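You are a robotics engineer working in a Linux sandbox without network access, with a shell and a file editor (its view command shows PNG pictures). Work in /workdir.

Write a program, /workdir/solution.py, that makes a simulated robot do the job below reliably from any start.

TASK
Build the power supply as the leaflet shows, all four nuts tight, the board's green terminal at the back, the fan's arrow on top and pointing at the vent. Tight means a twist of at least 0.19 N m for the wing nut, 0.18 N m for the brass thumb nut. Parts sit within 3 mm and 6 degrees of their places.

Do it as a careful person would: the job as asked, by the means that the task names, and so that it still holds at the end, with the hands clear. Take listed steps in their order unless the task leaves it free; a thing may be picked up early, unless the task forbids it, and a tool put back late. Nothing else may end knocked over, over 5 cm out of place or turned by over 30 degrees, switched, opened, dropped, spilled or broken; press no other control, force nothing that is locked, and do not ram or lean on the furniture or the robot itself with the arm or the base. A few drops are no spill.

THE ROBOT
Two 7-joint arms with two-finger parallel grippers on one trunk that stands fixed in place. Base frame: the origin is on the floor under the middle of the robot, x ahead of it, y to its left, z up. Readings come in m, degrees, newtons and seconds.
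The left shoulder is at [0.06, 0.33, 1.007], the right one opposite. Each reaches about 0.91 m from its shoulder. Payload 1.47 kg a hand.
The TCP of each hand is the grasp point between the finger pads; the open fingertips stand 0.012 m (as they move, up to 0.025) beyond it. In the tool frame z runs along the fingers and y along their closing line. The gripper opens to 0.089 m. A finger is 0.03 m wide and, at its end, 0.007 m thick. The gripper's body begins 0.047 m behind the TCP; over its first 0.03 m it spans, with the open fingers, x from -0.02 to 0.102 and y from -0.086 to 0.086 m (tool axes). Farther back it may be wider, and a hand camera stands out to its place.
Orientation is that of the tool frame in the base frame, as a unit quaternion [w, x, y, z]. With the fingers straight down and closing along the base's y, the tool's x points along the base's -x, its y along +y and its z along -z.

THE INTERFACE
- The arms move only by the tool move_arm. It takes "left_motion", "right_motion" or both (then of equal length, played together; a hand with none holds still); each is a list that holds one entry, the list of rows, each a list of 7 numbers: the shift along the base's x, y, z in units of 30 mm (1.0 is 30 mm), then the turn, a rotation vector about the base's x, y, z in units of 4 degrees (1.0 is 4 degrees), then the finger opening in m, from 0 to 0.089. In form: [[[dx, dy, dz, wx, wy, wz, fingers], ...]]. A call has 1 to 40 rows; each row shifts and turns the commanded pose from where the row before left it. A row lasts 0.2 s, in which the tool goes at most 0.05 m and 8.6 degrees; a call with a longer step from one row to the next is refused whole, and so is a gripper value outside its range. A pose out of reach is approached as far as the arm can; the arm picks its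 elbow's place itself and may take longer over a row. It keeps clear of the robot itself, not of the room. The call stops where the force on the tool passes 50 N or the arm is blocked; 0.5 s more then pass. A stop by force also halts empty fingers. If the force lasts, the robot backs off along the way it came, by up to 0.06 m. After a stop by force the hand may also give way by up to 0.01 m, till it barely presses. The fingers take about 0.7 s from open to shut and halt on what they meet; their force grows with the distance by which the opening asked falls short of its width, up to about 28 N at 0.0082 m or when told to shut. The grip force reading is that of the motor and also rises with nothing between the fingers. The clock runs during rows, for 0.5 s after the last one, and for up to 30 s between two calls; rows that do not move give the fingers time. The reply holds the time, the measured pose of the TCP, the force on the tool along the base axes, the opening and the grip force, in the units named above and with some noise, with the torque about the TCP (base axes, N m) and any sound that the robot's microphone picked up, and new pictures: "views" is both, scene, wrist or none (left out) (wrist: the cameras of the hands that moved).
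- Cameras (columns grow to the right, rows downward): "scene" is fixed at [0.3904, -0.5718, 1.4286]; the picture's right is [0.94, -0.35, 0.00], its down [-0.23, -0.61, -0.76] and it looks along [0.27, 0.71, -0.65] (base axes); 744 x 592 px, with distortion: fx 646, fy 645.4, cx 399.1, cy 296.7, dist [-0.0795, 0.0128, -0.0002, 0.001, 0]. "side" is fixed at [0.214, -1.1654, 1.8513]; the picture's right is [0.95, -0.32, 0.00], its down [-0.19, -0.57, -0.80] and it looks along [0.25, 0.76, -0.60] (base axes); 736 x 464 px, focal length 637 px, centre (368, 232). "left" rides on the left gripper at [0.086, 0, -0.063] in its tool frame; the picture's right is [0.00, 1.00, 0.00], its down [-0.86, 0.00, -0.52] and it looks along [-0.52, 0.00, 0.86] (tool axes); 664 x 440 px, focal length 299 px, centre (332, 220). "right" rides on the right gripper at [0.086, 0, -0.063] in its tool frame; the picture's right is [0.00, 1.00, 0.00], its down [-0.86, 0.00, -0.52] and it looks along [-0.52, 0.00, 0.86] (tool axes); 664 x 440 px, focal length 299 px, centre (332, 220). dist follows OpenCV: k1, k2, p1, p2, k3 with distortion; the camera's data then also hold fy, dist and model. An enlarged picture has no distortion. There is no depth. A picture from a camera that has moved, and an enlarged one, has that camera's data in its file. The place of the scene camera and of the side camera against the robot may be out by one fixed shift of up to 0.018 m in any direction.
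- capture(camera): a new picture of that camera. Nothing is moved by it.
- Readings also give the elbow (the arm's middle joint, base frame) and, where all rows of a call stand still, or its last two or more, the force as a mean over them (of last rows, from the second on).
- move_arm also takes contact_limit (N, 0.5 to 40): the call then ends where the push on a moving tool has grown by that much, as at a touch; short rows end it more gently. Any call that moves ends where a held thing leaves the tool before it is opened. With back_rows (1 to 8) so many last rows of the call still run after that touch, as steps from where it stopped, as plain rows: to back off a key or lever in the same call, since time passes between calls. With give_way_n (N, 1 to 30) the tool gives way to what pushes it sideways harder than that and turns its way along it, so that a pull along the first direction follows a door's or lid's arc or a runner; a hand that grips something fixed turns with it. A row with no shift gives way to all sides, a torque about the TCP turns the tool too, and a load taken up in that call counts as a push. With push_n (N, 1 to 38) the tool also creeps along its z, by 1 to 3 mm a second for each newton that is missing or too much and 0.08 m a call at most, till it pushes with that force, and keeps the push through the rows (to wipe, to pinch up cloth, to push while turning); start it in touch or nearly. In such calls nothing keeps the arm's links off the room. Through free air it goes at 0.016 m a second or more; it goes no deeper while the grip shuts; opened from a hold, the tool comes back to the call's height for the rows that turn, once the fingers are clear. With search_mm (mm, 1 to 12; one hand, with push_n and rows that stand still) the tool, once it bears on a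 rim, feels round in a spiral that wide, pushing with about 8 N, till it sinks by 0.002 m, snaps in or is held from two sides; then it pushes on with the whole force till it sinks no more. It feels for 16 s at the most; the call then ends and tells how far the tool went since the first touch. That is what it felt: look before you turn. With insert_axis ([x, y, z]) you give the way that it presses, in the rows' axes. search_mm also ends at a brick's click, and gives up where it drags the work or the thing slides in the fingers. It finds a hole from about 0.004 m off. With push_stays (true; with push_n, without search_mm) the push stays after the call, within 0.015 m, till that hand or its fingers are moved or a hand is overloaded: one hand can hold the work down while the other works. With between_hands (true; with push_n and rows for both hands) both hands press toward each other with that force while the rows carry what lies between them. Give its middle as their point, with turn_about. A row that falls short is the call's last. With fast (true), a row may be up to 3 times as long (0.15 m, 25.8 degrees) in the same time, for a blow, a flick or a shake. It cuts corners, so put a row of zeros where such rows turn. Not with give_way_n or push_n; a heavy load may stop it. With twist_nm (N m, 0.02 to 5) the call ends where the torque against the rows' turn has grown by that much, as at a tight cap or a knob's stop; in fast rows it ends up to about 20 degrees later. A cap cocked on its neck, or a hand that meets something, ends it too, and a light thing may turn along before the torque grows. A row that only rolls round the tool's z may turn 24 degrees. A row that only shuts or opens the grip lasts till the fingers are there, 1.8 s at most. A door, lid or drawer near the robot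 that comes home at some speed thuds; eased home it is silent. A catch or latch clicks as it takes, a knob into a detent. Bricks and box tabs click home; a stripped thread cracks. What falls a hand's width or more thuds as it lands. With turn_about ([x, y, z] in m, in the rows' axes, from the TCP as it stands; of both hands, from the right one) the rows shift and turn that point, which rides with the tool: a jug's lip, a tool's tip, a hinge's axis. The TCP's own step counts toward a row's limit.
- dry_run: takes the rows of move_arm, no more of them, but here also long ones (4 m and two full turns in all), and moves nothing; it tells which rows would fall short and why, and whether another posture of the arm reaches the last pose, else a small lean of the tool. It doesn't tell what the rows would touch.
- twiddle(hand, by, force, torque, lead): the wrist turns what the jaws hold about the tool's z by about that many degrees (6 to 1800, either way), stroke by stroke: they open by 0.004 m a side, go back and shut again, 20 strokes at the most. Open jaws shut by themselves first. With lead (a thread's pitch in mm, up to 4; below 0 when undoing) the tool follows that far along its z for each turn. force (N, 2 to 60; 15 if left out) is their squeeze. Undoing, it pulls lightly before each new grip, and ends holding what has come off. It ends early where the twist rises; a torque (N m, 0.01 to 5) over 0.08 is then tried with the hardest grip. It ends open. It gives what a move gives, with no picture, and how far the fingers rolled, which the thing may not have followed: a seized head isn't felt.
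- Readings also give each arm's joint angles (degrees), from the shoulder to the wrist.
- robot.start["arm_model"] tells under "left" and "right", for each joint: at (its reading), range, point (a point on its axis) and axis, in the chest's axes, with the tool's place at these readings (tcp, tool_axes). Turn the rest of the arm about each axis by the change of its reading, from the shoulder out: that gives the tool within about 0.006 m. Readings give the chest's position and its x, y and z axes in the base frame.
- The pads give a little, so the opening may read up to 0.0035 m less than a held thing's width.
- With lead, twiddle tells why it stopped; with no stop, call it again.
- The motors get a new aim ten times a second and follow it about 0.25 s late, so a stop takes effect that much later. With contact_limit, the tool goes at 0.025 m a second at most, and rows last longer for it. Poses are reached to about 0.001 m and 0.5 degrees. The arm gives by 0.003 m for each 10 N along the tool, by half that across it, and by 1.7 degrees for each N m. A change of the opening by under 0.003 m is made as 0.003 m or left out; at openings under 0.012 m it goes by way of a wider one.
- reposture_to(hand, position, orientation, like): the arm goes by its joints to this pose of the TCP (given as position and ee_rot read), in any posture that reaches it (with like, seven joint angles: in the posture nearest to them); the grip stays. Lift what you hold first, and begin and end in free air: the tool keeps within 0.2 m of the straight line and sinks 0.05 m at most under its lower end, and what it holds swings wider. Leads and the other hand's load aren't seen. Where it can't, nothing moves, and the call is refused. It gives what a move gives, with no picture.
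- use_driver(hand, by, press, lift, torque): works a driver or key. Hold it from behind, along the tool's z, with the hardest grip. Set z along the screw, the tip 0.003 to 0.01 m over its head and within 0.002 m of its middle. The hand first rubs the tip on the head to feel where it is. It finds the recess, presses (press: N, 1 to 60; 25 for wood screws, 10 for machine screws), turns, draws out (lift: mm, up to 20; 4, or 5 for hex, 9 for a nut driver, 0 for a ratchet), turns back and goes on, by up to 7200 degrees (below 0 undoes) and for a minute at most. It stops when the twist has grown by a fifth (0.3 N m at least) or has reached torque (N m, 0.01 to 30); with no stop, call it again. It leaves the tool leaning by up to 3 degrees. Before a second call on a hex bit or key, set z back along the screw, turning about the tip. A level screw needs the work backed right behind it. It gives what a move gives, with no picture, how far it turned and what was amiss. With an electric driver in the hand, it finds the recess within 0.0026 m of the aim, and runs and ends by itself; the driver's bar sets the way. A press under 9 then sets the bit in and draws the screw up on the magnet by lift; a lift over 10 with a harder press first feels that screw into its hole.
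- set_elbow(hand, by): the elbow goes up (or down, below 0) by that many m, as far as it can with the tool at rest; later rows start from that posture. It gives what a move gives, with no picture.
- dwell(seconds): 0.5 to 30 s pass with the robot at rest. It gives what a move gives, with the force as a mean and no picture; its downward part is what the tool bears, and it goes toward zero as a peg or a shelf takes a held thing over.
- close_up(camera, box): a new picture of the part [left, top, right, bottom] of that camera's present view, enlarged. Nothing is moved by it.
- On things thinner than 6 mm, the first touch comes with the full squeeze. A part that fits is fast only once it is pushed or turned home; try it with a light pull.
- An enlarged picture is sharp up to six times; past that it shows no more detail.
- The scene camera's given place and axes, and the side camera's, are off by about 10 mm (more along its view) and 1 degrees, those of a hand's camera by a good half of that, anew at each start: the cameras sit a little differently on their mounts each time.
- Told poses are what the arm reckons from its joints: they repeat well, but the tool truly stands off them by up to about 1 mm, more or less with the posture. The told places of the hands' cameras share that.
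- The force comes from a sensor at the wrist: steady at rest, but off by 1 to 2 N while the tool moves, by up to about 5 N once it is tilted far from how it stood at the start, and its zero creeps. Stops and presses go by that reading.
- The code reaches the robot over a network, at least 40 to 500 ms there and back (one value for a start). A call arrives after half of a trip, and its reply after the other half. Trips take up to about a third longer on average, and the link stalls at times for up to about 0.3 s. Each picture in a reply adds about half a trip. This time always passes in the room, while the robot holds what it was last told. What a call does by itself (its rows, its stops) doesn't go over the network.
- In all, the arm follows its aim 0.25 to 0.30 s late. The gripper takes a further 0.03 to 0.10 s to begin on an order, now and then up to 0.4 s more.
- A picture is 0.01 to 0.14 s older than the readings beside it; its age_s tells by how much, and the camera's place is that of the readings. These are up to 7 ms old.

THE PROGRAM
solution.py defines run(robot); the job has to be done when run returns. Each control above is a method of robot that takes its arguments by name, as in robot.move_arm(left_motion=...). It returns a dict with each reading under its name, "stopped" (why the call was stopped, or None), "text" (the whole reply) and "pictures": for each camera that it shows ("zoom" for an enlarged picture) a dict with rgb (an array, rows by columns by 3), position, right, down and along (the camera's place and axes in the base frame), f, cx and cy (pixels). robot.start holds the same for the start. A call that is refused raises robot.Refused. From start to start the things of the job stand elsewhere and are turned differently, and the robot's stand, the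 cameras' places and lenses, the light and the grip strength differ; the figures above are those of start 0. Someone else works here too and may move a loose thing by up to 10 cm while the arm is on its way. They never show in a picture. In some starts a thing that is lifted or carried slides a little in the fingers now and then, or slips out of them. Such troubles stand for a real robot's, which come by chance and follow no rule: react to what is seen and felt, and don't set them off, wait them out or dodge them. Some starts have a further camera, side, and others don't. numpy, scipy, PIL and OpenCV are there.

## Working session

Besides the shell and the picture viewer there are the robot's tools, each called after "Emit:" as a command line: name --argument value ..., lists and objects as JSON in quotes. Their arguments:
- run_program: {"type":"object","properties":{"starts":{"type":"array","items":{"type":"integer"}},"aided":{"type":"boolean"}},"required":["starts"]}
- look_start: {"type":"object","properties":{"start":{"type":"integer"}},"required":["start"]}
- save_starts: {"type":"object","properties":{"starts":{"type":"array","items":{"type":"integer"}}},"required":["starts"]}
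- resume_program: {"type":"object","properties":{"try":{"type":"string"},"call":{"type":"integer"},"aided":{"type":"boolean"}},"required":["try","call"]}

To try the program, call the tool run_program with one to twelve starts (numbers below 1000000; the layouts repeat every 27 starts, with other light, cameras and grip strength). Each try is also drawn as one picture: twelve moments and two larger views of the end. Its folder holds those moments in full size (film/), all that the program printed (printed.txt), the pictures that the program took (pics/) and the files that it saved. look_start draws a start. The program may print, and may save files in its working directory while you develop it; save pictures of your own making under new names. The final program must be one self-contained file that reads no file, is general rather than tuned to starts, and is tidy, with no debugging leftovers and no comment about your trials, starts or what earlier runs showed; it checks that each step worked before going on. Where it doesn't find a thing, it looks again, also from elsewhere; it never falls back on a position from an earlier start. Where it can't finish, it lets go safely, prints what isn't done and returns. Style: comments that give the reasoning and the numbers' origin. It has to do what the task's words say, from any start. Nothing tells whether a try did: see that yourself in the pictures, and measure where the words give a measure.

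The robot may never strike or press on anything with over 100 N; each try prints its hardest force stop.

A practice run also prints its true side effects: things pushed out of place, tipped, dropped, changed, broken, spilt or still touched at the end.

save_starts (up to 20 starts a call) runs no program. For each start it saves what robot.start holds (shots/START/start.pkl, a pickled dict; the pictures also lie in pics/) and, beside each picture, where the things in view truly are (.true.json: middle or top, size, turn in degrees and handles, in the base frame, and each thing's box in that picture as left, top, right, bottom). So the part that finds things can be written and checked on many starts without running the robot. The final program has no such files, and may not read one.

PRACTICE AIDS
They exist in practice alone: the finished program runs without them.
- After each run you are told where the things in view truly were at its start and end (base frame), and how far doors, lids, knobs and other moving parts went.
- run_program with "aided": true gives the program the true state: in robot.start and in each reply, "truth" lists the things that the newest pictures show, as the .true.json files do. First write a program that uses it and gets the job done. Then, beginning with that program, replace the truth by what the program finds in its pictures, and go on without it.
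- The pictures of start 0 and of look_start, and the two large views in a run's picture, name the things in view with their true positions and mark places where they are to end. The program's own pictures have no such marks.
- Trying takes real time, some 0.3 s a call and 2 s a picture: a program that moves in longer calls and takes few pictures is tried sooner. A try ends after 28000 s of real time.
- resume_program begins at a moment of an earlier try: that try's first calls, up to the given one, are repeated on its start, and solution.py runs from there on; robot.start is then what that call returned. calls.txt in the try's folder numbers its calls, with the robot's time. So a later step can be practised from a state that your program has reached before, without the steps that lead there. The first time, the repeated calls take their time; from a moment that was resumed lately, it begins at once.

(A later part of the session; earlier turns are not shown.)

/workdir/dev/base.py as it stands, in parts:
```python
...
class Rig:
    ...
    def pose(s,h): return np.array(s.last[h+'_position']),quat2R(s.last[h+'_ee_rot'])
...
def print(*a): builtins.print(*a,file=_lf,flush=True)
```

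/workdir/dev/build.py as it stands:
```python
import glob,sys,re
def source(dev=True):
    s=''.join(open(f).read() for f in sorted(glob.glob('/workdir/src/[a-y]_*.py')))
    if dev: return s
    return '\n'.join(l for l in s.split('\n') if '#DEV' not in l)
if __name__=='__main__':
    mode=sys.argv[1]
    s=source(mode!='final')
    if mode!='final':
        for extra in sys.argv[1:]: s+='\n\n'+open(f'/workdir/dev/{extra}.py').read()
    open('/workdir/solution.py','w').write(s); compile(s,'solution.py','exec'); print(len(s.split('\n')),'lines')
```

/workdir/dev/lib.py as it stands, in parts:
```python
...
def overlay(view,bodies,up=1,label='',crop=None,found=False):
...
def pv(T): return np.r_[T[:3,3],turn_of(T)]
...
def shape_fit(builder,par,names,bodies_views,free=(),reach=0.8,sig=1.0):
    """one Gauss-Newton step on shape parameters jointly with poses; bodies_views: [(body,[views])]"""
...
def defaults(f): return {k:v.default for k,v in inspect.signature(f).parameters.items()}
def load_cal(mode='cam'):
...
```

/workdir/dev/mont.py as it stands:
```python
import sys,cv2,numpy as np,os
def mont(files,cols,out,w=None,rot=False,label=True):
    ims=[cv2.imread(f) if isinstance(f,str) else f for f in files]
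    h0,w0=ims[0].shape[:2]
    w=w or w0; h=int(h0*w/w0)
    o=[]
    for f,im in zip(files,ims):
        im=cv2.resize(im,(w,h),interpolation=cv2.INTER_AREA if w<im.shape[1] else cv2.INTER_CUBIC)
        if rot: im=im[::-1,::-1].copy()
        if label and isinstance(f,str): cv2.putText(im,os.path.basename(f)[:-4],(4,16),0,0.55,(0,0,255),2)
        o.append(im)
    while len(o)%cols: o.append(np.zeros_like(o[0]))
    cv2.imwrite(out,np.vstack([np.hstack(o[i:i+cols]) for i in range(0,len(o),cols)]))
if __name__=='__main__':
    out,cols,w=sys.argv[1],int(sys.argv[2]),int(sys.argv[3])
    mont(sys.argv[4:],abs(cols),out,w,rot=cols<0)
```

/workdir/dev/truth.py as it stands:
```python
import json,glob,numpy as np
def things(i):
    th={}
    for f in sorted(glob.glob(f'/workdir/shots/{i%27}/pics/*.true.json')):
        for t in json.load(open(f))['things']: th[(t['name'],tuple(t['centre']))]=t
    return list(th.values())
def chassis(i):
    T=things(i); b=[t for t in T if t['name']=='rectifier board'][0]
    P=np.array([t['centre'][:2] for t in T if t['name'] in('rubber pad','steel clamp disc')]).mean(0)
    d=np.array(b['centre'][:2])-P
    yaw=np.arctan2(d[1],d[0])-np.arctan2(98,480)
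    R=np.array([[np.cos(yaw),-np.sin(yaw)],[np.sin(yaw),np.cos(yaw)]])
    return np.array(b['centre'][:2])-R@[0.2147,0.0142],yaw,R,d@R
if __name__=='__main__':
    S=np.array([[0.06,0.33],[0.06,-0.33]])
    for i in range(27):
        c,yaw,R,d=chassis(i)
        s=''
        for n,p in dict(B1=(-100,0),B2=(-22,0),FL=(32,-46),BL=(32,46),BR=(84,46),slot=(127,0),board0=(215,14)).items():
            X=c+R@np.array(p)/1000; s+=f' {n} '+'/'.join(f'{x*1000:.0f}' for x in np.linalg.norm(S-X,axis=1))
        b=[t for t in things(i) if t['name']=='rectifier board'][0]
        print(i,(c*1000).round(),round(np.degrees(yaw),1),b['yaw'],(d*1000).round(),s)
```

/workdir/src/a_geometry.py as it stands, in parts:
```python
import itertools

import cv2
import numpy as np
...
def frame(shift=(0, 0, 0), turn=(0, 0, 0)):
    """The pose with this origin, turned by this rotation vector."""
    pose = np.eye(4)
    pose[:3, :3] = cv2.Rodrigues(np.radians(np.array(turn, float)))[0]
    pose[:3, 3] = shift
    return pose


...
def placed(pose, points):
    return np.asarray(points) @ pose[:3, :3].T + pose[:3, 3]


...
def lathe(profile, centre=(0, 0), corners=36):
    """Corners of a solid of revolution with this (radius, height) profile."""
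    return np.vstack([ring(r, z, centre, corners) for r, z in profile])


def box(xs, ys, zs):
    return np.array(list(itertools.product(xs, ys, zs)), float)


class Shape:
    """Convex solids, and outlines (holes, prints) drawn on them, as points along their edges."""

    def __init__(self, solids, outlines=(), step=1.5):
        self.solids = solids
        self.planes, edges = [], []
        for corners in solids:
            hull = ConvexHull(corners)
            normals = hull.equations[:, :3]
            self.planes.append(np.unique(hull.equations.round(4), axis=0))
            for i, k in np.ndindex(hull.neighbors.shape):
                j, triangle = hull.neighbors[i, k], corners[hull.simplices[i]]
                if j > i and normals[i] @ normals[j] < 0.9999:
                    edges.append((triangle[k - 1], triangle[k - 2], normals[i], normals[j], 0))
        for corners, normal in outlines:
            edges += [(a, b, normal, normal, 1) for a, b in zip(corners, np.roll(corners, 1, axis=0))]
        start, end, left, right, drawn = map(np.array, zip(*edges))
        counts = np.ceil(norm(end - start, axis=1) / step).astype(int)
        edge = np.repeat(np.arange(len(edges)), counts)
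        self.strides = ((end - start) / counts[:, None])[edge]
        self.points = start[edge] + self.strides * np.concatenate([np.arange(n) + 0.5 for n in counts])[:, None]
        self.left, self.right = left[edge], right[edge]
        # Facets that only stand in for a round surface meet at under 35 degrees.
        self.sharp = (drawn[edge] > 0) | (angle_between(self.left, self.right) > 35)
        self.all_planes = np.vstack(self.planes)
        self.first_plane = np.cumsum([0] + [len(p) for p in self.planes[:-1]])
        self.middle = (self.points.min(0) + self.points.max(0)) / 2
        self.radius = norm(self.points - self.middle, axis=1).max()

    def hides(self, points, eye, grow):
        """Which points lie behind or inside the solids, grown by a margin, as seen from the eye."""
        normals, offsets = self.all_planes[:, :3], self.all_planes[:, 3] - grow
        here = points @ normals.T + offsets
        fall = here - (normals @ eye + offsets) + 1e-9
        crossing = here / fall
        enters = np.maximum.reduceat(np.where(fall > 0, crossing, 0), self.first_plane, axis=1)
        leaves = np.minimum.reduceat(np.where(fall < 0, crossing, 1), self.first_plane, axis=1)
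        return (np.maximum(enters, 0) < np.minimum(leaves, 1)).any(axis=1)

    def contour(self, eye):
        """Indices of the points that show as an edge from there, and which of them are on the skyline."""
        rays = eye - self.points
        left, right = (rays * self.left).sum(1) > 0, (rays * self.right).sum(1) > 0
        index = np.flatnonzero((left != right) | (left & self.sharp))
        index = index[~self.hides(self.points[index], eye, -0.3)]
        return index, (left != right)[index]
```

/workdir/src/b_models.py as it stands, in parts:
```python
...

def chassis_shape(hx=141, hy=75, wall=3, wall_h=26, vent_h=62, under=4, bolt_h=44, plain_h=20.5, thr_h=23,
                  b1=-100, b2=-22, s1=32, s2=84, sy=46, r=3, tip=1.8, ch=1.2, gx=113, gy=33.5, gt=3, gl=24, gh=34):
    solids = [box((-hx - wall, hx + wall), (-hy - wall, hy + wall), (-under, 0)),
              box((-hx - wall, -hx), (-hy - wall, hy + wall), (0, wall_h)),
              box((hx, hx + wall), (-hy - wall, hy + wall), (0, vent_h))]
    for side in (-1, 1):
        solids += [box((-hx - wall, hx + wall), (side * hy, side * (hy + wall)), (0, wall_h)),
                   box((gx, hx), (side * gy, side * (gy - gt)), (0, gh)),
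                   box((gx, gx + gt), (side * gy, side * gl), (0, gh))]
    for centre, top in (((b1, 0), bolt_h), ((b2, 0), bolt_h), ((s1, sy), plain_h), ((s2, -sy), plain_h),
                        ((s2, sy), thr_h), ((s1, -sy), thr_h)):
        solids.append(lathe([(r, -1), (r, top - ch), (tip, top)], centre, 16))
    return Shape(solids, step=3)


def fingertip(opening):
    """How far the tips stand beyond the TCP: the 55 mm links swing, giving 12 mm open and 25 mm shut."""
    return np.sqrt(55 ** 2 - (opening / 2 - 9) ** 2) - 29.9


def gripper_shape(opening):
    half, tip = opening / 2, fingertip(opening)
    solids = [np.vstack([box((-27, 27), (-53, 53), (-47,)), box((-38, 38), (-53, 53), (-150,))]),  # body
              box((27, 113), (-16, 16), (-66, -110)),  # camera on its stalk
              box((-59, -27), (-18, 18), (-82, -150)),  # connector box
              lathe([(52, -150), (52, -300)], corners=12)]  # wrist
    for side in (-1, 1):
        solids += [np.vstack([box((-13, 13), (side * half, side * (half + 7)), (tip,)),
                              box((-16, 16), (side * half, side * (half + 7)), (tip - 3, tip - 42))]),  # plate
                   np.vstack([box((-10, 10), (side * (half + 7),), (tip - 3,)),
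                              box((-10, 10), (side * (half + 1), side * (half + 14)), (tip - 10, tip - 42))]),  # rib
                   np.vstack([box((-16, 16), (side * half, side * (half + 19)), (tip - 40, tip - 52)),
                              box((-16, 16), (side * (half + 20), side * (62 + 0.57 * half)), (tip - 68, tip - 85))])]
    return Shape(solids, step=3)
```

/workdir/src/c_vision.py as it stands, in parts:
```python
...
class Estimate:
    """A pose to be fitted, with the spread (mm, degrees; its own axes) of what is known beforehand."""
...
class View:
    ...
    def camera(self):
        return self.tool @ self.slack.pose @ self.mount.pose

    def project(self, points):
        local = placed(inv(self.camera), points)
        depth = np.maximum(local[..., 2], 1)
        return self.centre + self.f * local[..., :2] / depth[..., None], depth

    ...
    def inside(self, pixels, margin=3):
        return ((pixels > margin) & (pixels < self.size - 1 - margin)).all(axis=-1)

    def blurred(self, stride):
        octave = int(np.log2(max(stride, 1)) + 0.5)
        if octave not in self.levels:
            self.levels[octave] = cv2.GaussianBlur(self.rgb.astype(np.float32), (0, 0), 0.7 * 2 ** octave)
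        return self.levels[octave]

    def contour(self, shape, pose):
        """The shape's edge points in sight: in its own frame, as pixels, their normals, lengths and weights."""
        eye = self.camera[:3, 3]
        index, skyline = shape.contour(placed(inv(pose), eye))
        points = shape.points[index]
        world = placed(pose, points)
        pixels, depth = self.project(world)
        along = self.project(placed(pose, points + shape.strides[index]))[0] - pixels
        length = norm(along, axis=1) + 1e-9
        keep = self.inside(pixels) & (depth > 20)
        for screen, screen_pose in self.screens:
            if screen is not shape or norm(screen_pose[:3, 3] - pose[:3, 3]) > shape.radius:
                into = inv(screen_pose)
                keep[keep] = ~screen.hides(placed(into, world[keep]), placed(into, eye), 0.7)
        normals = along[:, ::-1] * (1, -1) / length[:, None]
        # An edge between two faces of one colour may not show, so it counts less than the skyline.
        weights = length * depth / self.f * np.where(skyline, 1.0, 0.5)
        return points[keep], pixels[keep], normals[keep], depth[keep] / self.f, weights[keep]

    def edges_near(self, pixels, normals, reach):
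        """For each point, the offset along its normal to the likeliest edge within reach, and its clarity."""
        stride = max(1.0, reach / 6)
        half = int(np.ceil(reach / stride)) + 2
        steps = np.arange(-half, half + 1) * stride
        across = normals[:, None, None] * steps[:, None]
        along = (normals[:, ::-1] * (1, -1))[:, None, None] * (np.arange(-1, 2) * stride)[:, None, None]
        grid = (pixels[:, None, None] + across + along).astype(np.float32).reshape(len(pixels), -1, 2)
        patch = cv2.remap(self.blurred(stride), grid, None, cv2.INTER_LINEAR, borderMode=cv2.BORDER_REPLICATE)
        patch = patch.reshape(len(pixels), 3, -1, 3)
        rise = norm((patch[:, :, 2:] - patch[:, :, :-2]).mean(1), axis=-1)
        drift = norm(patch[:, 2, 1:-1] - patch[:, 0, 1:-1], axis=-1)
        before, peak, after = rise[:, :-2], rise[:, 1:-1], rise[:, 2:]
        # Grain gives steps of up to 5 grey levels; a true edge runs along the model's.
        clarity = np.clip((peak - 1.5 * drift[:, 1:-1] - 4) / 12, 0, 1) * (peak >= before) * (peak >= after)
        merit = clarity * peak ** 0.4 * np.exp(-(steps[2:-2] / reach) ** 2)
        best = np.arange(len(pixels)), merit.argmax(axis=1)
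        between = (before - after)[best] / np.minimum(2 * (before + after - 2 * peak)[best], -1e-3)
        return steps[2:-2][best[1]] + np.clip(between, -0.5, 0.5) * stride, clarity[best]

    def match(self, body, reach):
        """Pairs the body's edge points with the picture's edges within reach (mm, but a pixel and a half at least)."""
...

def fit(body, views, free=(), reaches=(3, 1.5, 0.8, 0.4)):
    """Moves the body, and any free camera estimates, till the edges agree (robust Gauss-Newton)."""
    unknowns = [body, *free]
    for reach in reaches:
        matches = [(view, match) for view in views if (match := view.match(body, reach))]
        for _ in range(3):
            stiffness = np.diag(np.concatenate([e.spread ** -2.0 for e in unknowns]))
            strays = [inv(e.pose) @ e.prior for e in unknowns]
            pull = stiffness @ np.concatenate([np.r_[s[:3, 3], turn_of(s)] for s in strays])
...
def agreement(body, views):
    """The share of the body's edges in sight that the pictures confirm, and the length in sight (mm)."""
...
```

View /tmp/a.png

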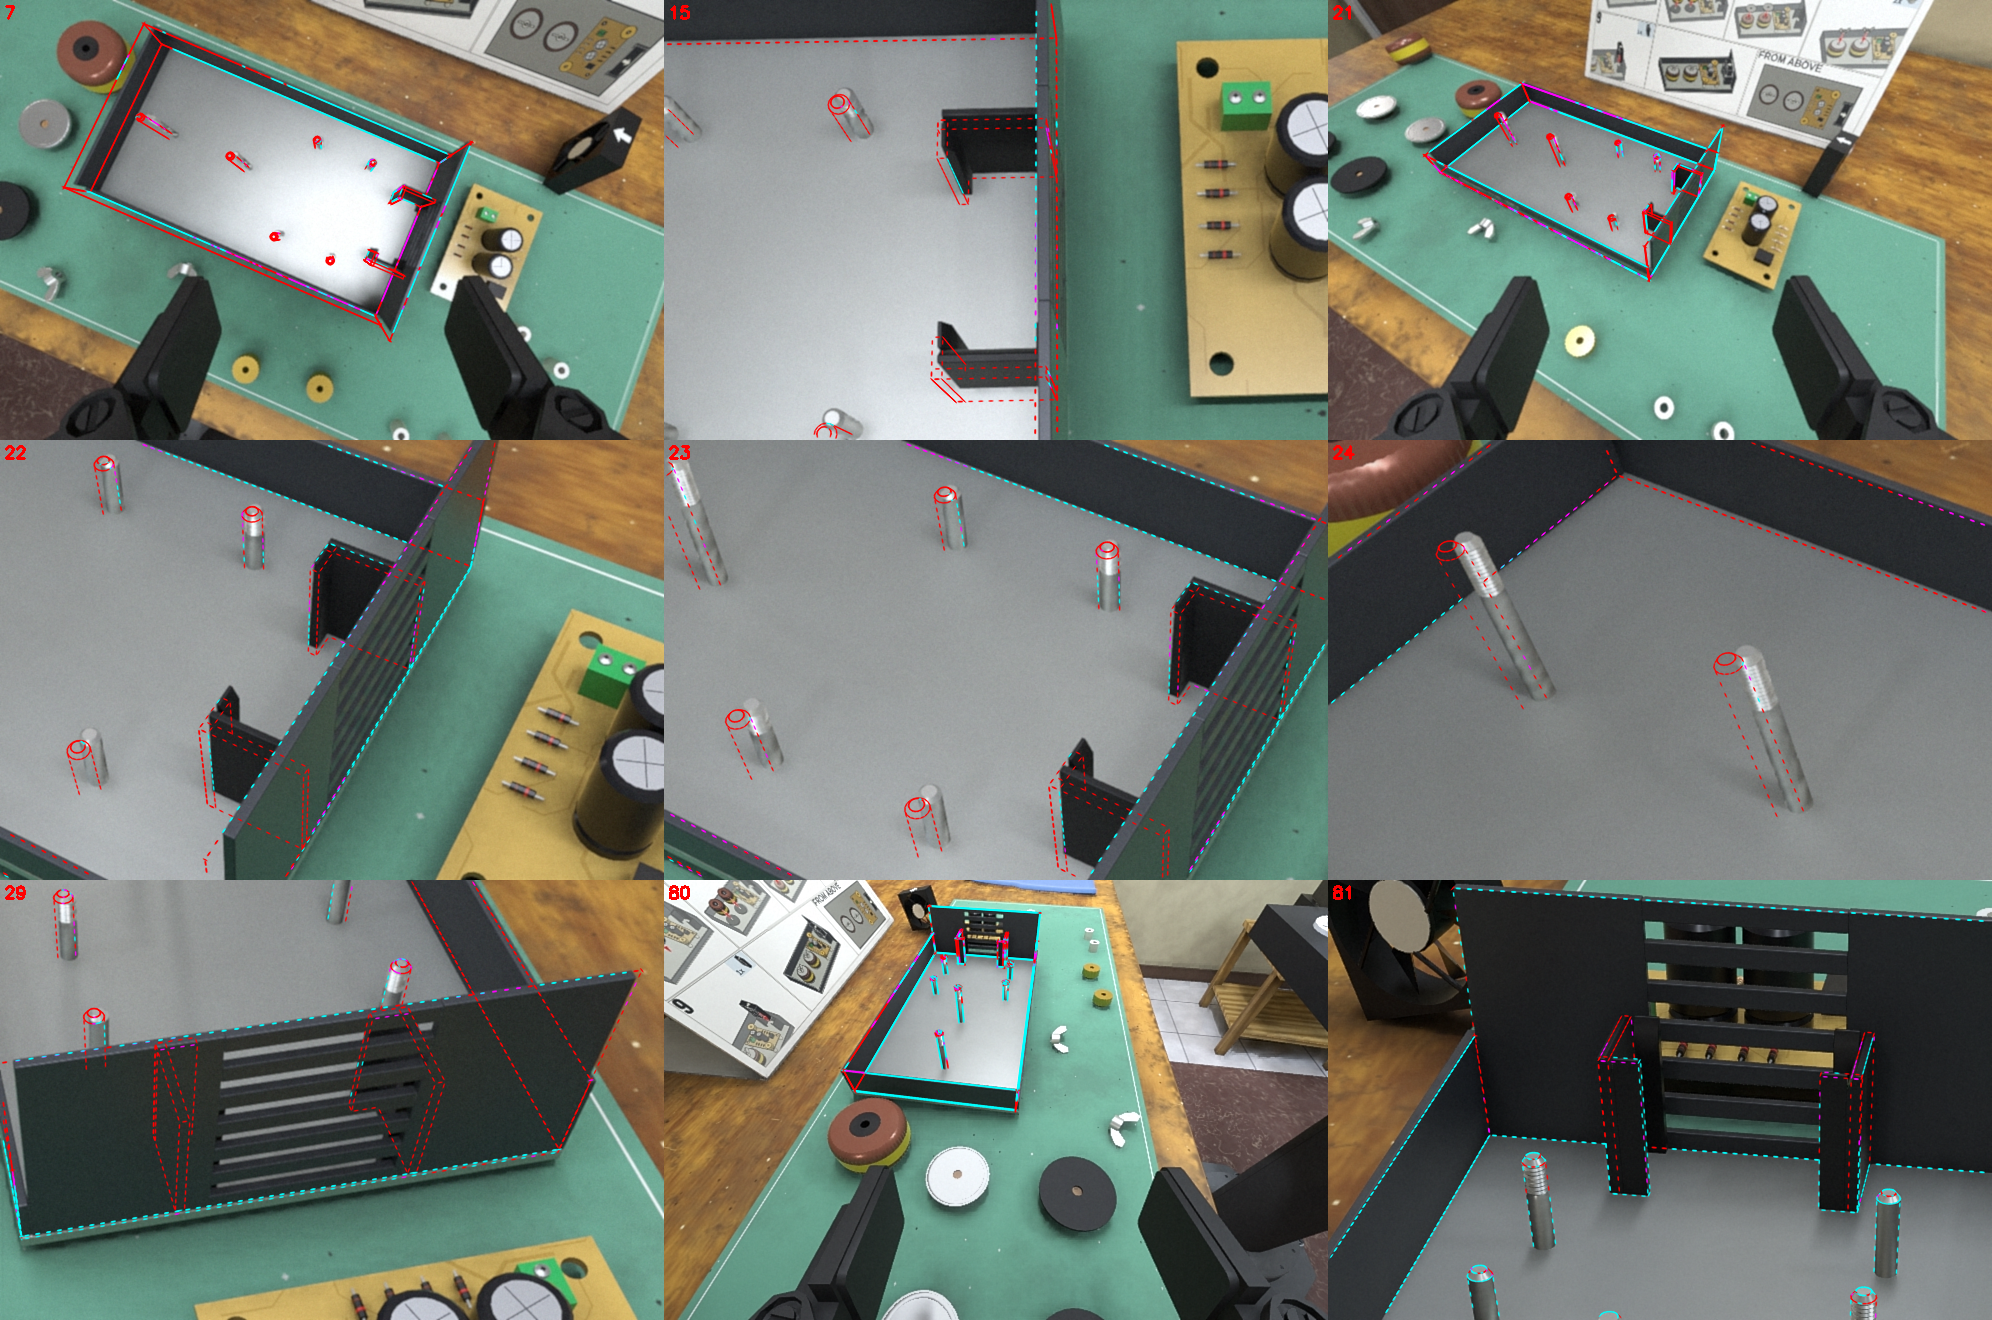

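```bash
cd /workdir/src; python - <<'E'
s=open('a_geometry.py').read()
i=s.index('class Shape:')
s=s[:i]+'''class Shape:
    """Convex solids, black or not, and outlines (holes, prints) drawn on them, as points along their edges."""

    def __init__(self, solids=(), black=(), outlines=(), step=1.5):
        self.solids = [*solids, *black]
        self.black = np.arange(len(self.solids)) >= len(solids)
        planes, edges = [], []
        for corners, is_black in zip(self.solids, self.black):
            hull = ConvexHull(corners)
            normals = hull.equations[:, :3]
            planes.append(np.unique(hull.equations.round(4), axis=0))
            for i, k in np.ndindex(hull.neighbors.shape):
                j, triangle = hull.neighbors[i, k], corners[hull.simplices[i]]
                if j > i and normals[i] @ normals[j] < 0.9999:
                    # Facets that only stand in for a round surface meet at under 35 degrees.
                    crease = not is_black and normals[i] @ normals[j] < np.cos(np.radians(35))
                    edges.append((triangle[k - 1], triangle[k - 2], normals[i], normals[j], crease, is_black))
        for corners, normal in outlines:
            edges += [(a, b, normal, normal, True, False) for a, b in zip(corners, np.roll(corners, 1, axis=0))]
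        start, end, *traits = map(np.array, zip(*edges))
        counts = np.ceil(norm(end - start, axis=1) / step).astype(int)
        edge = np.repeat(np.arange(len(edges)), counts)
        self.strides = ((end - start) / counts[:, None])[edge]
        self.points = start[edge] + self.strides * np.concatenate([np.arange(n) + 0.5 for n in counts])[:, None]
        self.left, self.right, self.crease, self.on_black = (trait[edge] for trait in traits)
        self.planes = np.vstack(planes)
        self.first_plane = np.cumsum([0] + [len(p) for p in planes[:-1]])
        self.middle = (self.points.min(0) + self.points.max(0)) / 2
        self.radius = norm(self.points - self.middle, axis=1).max()

    def crossings(self, points, eye, grow):
        """Where the line from each point (0) to the eye (1) enters and leaves each solid, grown by a margin."""
        normals, offsets = self.planes[:, :3], self.planes[:, 3] - grow
        here = points @ normals.T + offsets
        fall = here - (normals @ eye + offsets) + 1e-9
        crossing = here / fall
        return (np.maximum.reduceat(np.where(fall > 0, crossing, -np.inf), self.first_plane, axis=1),
                np.minimum.reduceat(np.where(fall < 0, crossing, 1), self.first_plane, axis=1))

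    def contour(self, eye):
        """Indices of the points that show as an edge from there, and which of them are on a solid's outline."""
        rays = eye - self.points
        left, right = (rays * self.left).sum(1) > 0, (rays * self.right).sum(1) > 0
        index = np.flatnonzero((left != right) | (left & self.crease))
        enters, leaves = self.crossings(self.points[index], eye, -0.25)
        # Black in front of black makes no edge either.
        lost = (enters < leaves) & ((leaves > 0) | self.on_black[index, None] & self.black)
        index = index[~lost.any(axis=1)]
        return index, (left != right)[index]
'''
open('a_geometry.py','w').write(s)
s=open('c_vision.py').read()
i=s.index('    def contour(self, shape, pose):'); j=s.index('def fit(')
s=s[:i]+'''    def contour(self, shape, pose):
        """The shape's edge points that are in sight, with what is needed to compare them with the picture."""
        eye = self.camera[:3, 3]
        index, outline = shape.contour(placed(inv(pose), eye))
        world = placed(pose, shape.points[index])
        pixels, depth = self.project(world)
        keep = self.inside(pixels) & (depth > 20)
        for screen, screen_pose in self.screens:
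            if screen is not shape or norm(screen_pose[:3, 3] - pose[:3, 3]) > shape.radius:
                into = inv(screen_pose)
                enters, leaves = screen.crossings(placed(into, world[keep]), placed(into, eye), 0.7)
                keep[keep] = ~(np.maximum(enters, 0) < leaves).any(axis=1)
        index, outline, world, pixels, depth = (a[keep] for a in (index, outline, world, pixels, depth))
        along = self.project(world + shape.strides[index] @ pose[:3, :3].T)[0] - pixels
        outward = self.project(world + (shape.left + shape.right)[index] @ pose[:3, :3].T)[0] - pixels
        length = norm(along, axis=1) + 1e-9
        normals = along[:, ::-1] * (1, -1) / length[:, None]
        normals[(normals * outward).sum(1) < 0] *= -1
        # An edge between two faces of one colour may not show, so it counts less than the outline.
        return SimpleNamespace(points=shape.points[index], pixels=pixels, normals=normals, scale=depth / self.f,
                               black=shape.on_black[index], weights=length * depth / self.f * (0.5 + 0.5 * outline))

    def match(self, body, reach):
        """Pairs each edge point of the body with the likeliest edge within reach (mm) along its normal."""
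        edge = self.contour(body.shape, body.pose)
        count = len(edge.points)
        if count < 5:
            return None
        edge.reach = max(reach / np.median(edge.scale), 1.5)
        stride = max(1.0, edge.reach / 6)
        half = int(np.ceil(edge.reach / stride)) + 2
        steps = np.arange(-half, half + 1) * stride
        across = edge.normals[:, None, None] * steps[:, None]
        along = (edge.normals[:, ::-1] * (1, -1))[:, None, None] * (np.arange(-1, 2) * stride)[:, None, None]
        grid = (edge.pixels[:, None, None] + across + along).astype(np.float32).reshape(count, -1, 2)
        patch = cv2.remap(self.blurred(stride), grid, None, cv2.INTER_LINEAR, borderMode=cv2.BORDER_REPLICATE)
        patch = patch.reshape(count, 3, -1, 3)
        change = (patch[:, :, 2:] - patch[:, :, :-2]).mean(1)
        rise = norm(change, axis=-1) * ((change.sum(-1) > 0) | ~edge.black[:, None])
        drift = norm(patch[:, 2, 2:-2] - patch[:, 0, 2:-2], axis=-1)
        before, peak, after = rise[:, :-2], rise[:, 1:-1], rise[:, 2:]
        # Grain gives steps of a few grey levels; a true edge is stronger and runs along the model's.
        clarity = np.clip((peak - 1.5 * drift - 4) / 12, 0, 1) * (peak >= before) * (peak >= after)
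        merit = clarity * peak ** 0.4 * np.exp(-(steps[2:-2] / edge.reach) ** 2)
        best = np.arange(count), merit.argmax(axis=1)
        between = (before - after)[best] / np.minimum(2 * (before + after - 2 * peak)[best], -1e-3)
        edge.offsets = steps[2:-2][best[1]] + np.clip(between, -0.5, 0.5) * stride
        edge.found = edge.pixels + edge.normals * edge.offsets[:, None]
        edge.clarity = clarity[best]
        return edge


'''+s[j:]
import re
s=re.sub(r"match\['(\w+)'\]",r"match.\1",s)
open('c_vision.py','w').write(s)
s=open('a_geometry.py').read().replace('import itertools\n','import itertools\nfrom types import SimpleNamespace\n'); open('a_geometry.py','w').write(s)
s=open('../dev/lib.py').read(); s=re.sub(r"m\['(\w+)'\]",r"m.\1",s); open('../dev/lib.py','w').write(s)
s=open('b_models.py').read()
i=s.index('    solids = [box((-hx - wall, hx + wall), (-hy - wall, hy + wall), (-under'); j=s.index('def fingertip')
s=s[:i]+'''    walls = [box((-hx - wall, -hx), (-hy - wall, hy + wall), (0, wall_h)),
             box((hx, hx + wall), (-hy - wall, hy + wall), (0, vent_h))]
    for side in (-1, 1):
        walls += [box((-hx - wall, hx + wall), (side * hy, side * (hy + wall)), (0, wall_h)),
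                  box((gx, hx + 1), (side * gy, side * (gy - gt)), (0, gh)),
                  box((gx, gx + gt), (side * gy, side * gl), (0, gh))]
    studs = [lathe([(r, 0), (r, top - ch), (tip, top)], centre, 16) for centre, top in (((b1, 0), bolt_h), ((b2, 0), bolt_h), ((s1, sy), plain_h), ((s2, -sy), plain_h),
                        ((s2, sy), thr_h), ((s1, -sy), thr_h))]
    return Shape(studs, walls, step=3)


'''+s[j:]
s=s.replace('under=4, ','').replace('return Shape(solids, step=3)','return Shape(black=solids, step=3)')
open('b_models.py','w').write(s)
E
cd ../dev; python - <<'E'
from lib import *
V,m=load_cal()
for v in V:
    if v.tag=='full': print(v.i,pv(v.slack.pose))
E
```

```text
0 [ 0.15 -0.18 -0.29 -0.02  0.01 -0.04]
7 [ 0.09 -0.62  0.09  0.01 -0.05 -0.02]
14 [ 0.06 -0.36 -0.08  0.    0.05 -0.02]
21 [-0.22 -0.68  0.09  0.09  0.02  0.02]
28 [-0.04  0.2   0.36  0.08  0.06 -0.04]
36 [ 0.05  0.39 -0.07 -0.01 -0.02  0.08]
44 [ 0.12  0.56 -0.37 -0.07  0.02  0.07]
52 [-0.17  0.25 -0.   -0.   -0.01  0.  ]
56 [ 0.13  1.11  0.16 -0.08 -0.01  0.01]
64 [-0.01  0.    0.01 -0.03 -0.02  0.01]
68 [-0.01  0.    0.01 -0.03 -0.02  0.01]
72 [-0.01  0.    0.01 -0.03 -0.02  0.01]
76 [-0.01  0.    0.01 -0.03 -0.02  0.01]
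80 [-0.23 -0.6  -0.15  0.01 -0.04  0.03]
92 [ 0.05  0.1   0.34  0.01 -0.01  0.01]
99 [ 0.1  -0.01 -0.01  0.   -0.   -0.01]
104 [ 0.35  0.68 -0.   -0.04  0.   -0.02]
```

```bash
cd /workdir/dev; cat > t1.py <<'E'
from lib import *
import truth
V,mounts=load_cal(sys.argv[1])
c,yaw,_,_=truth.chassis(0)
ch=Estimate(frame((*(c*1000),762),(0,0,np.degrees(yaw))),(20,20,2),(.01,.01,5),chassis_shape())
vs=[v for v in V if v.tag in('full','slot','studs','bolts') and v.i not in(68,72,76)]
free=list(mounts.values())+list({v.slack:1 for v in vs})
print(pv(ch.pose))
t=time.time(); fit(ch,vs,(),(8,5,3,2)); print(time.time()-t, pv(ch.pose),agreement(ch,vs))
mont([overlay(v,[ch],1,str(v.i)) for v in vs if v.i in(7,21,15,22,23,24,29,81,80)],3,'/tmp/a.png')
E
python t1.py cam
```

```text
[710.42  68.08 762.     0.     0.   -88.03]
1.5813534259796143 [710.8   67.8  762.97   0.06  -0.1  -88.48] (np.float64(0.48423634146185823), np.float64(11177.170659239251))
```

View /tmp/a.png

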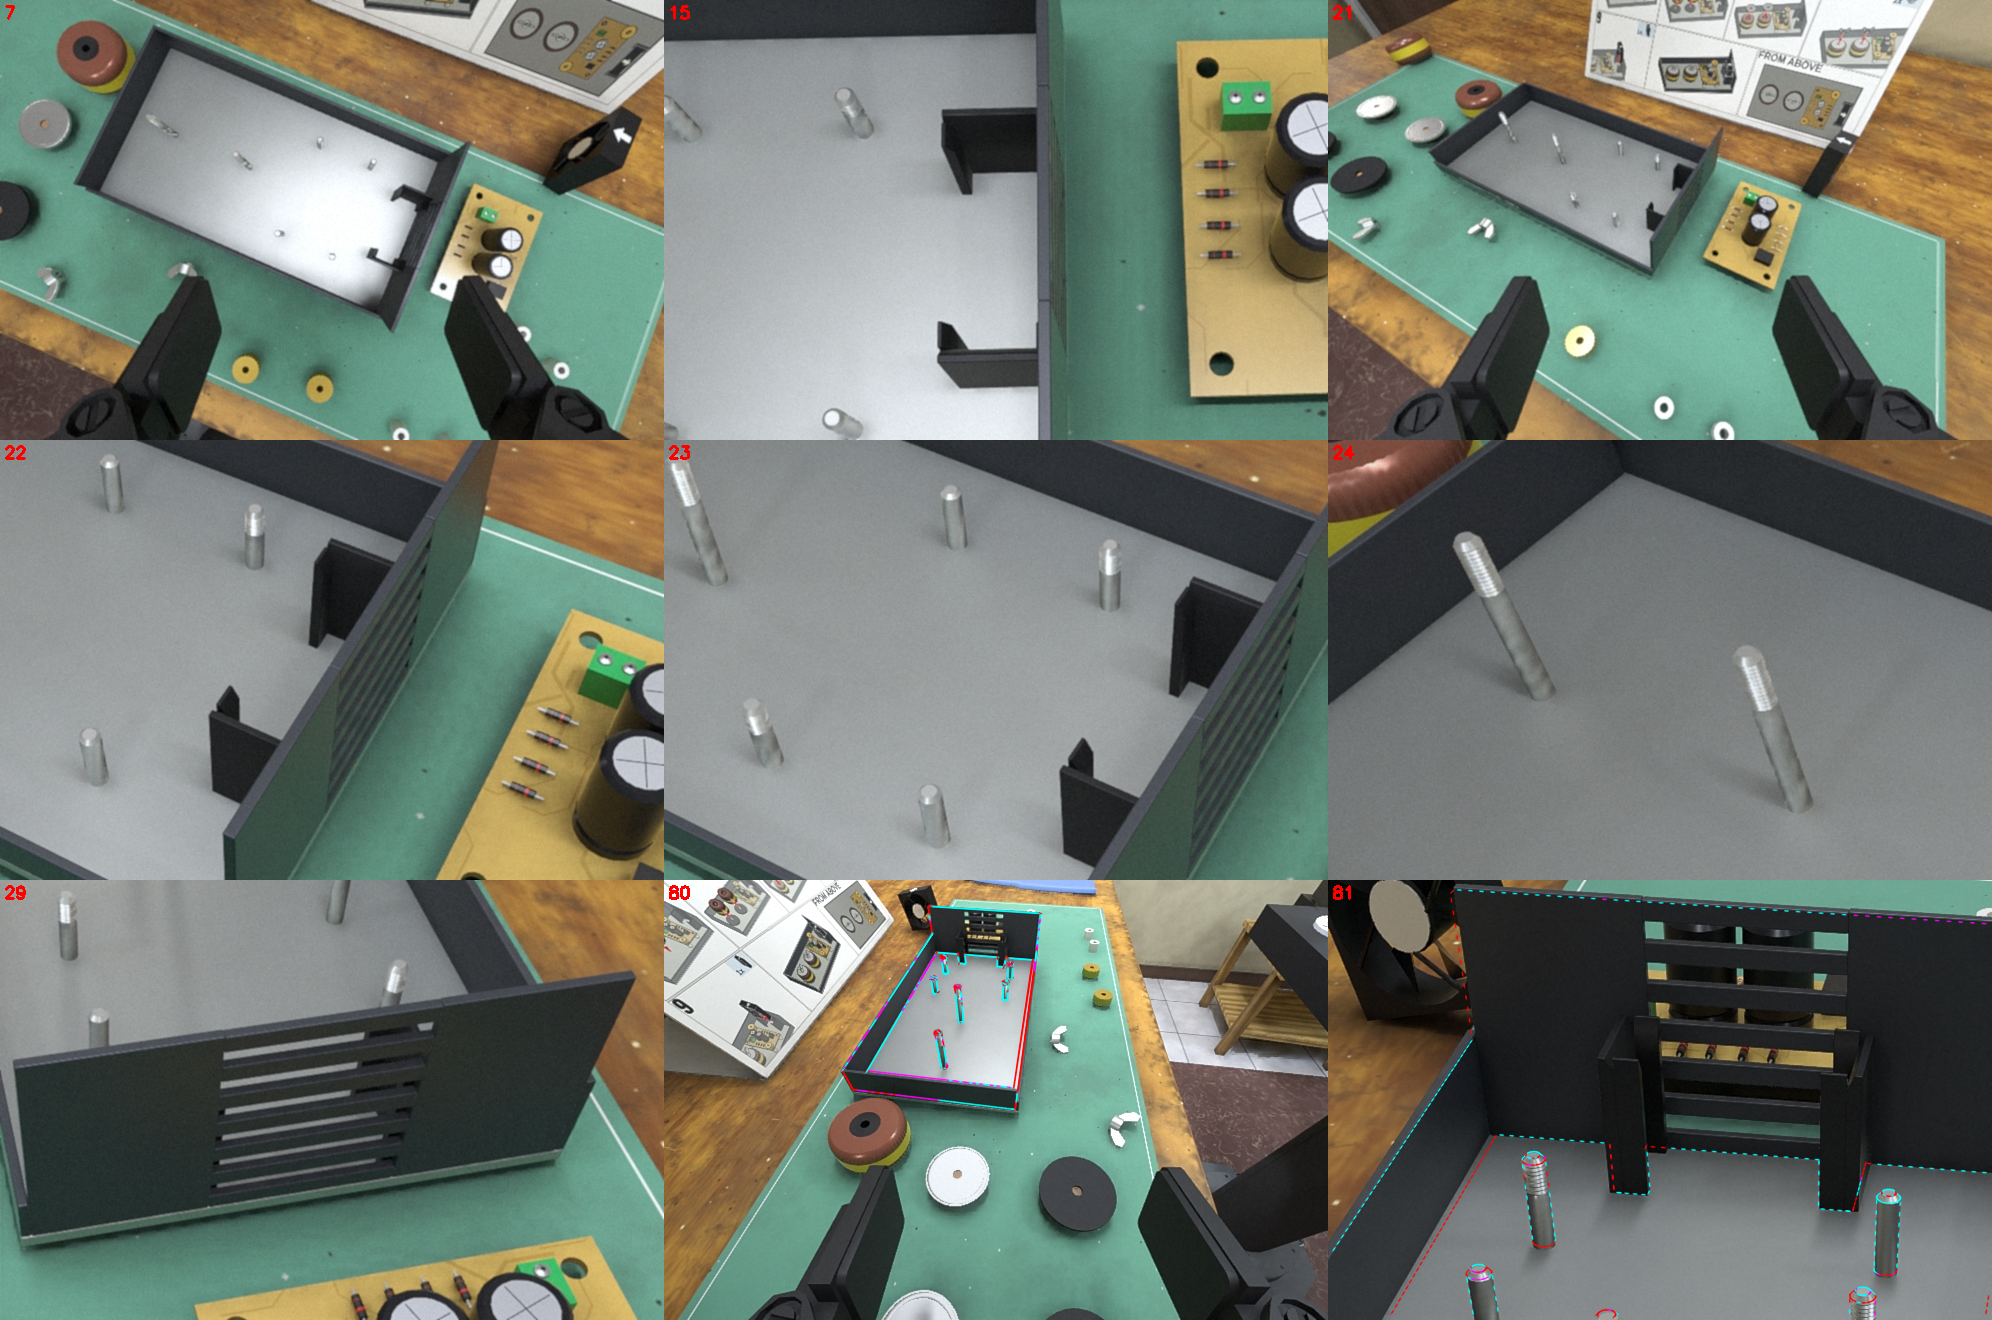

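```bash
cd /workdir/src; python - <<'E'
s=open('b_models.py').read()
i=s.index('def gripper_shape')
s=s[:i]+'''def gripper_shape(opening):
    half, tip = opening / 2, fingertip(opening)
    solids = []
    for side in (-1, 1):
        solids += [np.vstack([box((-13, 13), (side * half, side * (half + 7)), (tip,)),
                              box((-16, 16), (side * half, side * (half + 7)), (tip - 3, tip - 42))]),  # plate
                   np.vstack([box((-10, 10), (side * (half + 7),), (tip - 3,)),
                              box((-10, 10), (side * (half + 1), side * (half + 14)), (tip - 10, tip - 42))]),  # rib
                   np.vstack([box((-16, 16), (side * half, side * (half + 19)), (tip - 40, tip - 52)),
                              box((-16, 16), (side * (half + 20), side * (62 + 0.57 * half)), (tip - 68, tip - 85))])]
    return Shape(black=solids, step=3)


HAND = Shape([np.vstack([box((-27, 27), (-53, 53), (-47,)), box((-38, 38), (-53, 53), (-150,))]),  # body
              box((27, 113), (-16, 16), (-60, -110)),  # camera on its stalk
              box((-59, -27), (-18, 18), (-82, -150)),  # connector box
              lathe([(52, -150), (52, -300)], corners=12)], step=10)  # wrist
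'''
open('b_models.py','w').write(s)
E
cd ../dev; cat > t1.py <<'E'
from lib import *
import truth
V,mounts=load_cal(sys.argv[1])
c,yaw,_,_=truth.chassis(0)
ch=Estimate(frame((*(c*1000),762),(0,0,np.degrees(yaw))),(20,20,2),(.01,.01,5),chassis_shape())
vs=[v for v in V if v.tag in('full','slot','studs','bolts') and v.i not in(68,72,76)]
free=list(mounts.values())+list({v.slack:1 for v in vs})
print(pv(ch.pose))
t=time.time(); fit(ch,vs,(),(5,3,2)); print(time.time()-t, pv(ch.pose),agreement(ch,vs))
par=defaults(chassis_shape); names=[n for n in par]
for reach in (3,2,1.5,1): r=shape_fit(chassis_shape,par,names,[(ch,vs)],(),reach)
print(r)
for reach in (1,1,.7,.7,.5,.5,.5,.5): r=shape_fit(chassis_shape,par,names,[(ch,vs)],free,reach)
print(r)
print(pv(ch.pose),agreement(ch,vs))
for m in mounts.values(): print(pv(inv(CAMERA_MOUNT)@m.pose))
S=np.array([pv(s.pose) for s in free[2:]]); print( S.std(0))
mont([overlay(v,[ch],1,str(v.i)) for v in vs if v.i in(7,21,15,22,23,24,29,81,80)],3,'/tmp/a.png')
E
python t1.py tcp; python t1.py cam
```

```text
[710.42  68.08 762.     0.     0.   -88.03]
2.0646772384643555 [710.63  67.44 763.32   0.28  -0.   -88.32] (np.float64(0.49196453680538416), np.float64(40733.156374879836))
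hx=142.31 hy=77.11 wall=2.51 wall_h=25.88 vent_h=63.31 bolt_h=44.25 plain_h=20.90 thr_h=23.40 b1=-99.78 b2=-21.70 s1=32.28 s2=84.28 sy=46.08 r=2.88 tip=1.88 ch=1.46 gx=113.94 gy=34.45 gt=3.32 gl=24.35 gh=33.23
hx=142.10 hy=77.18 wall=2.68 wall_h=26.27 vent_h=63.56 bolt_h=44.13 plain_h=20.92 thr_h=23.36 b1=-100.01 b2=-22.01 s1=32.03 s2=84.00 sy=45.99 r=3.02 tip=1.89 ch=1.43 gx=113.99 gy=34.67 gt=3.54 gl=24.36 gh=33.60
[710.5   68.51 760.95   0.     0.01 -88.25] (np.float64(0.7334988458347877), np.float64(40892.14937969527))
[-10.13   0.11  -0.43   0.06   0.03  -0.21]
[-2.35  2.82 -5.29  0.02  0.63 -0.05]
[0.27 0.43 0.41 0.06 0.07 0.06]
[710.42  68.08 762.     0.     0.   -88.03]
2.0271353721618652 [710.64  67.42 763.32   0.28  -0.01 -88.31] (np.float64(0.4909950979020971), np.float64(40736.73263428563))
hx=142.30 hy=77.10 wall=2.53 wall_h=25.87 vent_h=63.18 bolt_h=44.24 plain_h=20.89 thr_h=23.40 b1=-99.80 b2=-21.72 s1=32.28 s2=84.29 sy=46.08 r=2.88 tip=1.88 ch=1.46 gx=113.93 gy=34.46 gt=3.33 gl=24.35 gh=33.23
hx=142.08 hy=77.12 wall=2.79 wall_h=26.22 vent_h=62.86 bolt_h=44.07 plain_h=20.85 thr_h=23.28 b1=-100.03 b2=-22.01 s1=32.09 s2=84.06 sy=45.98 r=3.03 tip=1.89 ch=1.45 gx=114.04 gy=34.65 gt=3.56 gl=24.37 gh=33.49
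[710.34  68.51 761.26  -0.     0.   -88.28] (np.float64(0.7361452102362329), np.float64(40877.78204595264))
[-9.71  0.16  0.87  0.05  0.07 -0.19]
[-3.71  2.79 -5.83  0.03  0.62 -0.03]
[0.23 0.52 0.39 0.07 0.08 0.05]
```

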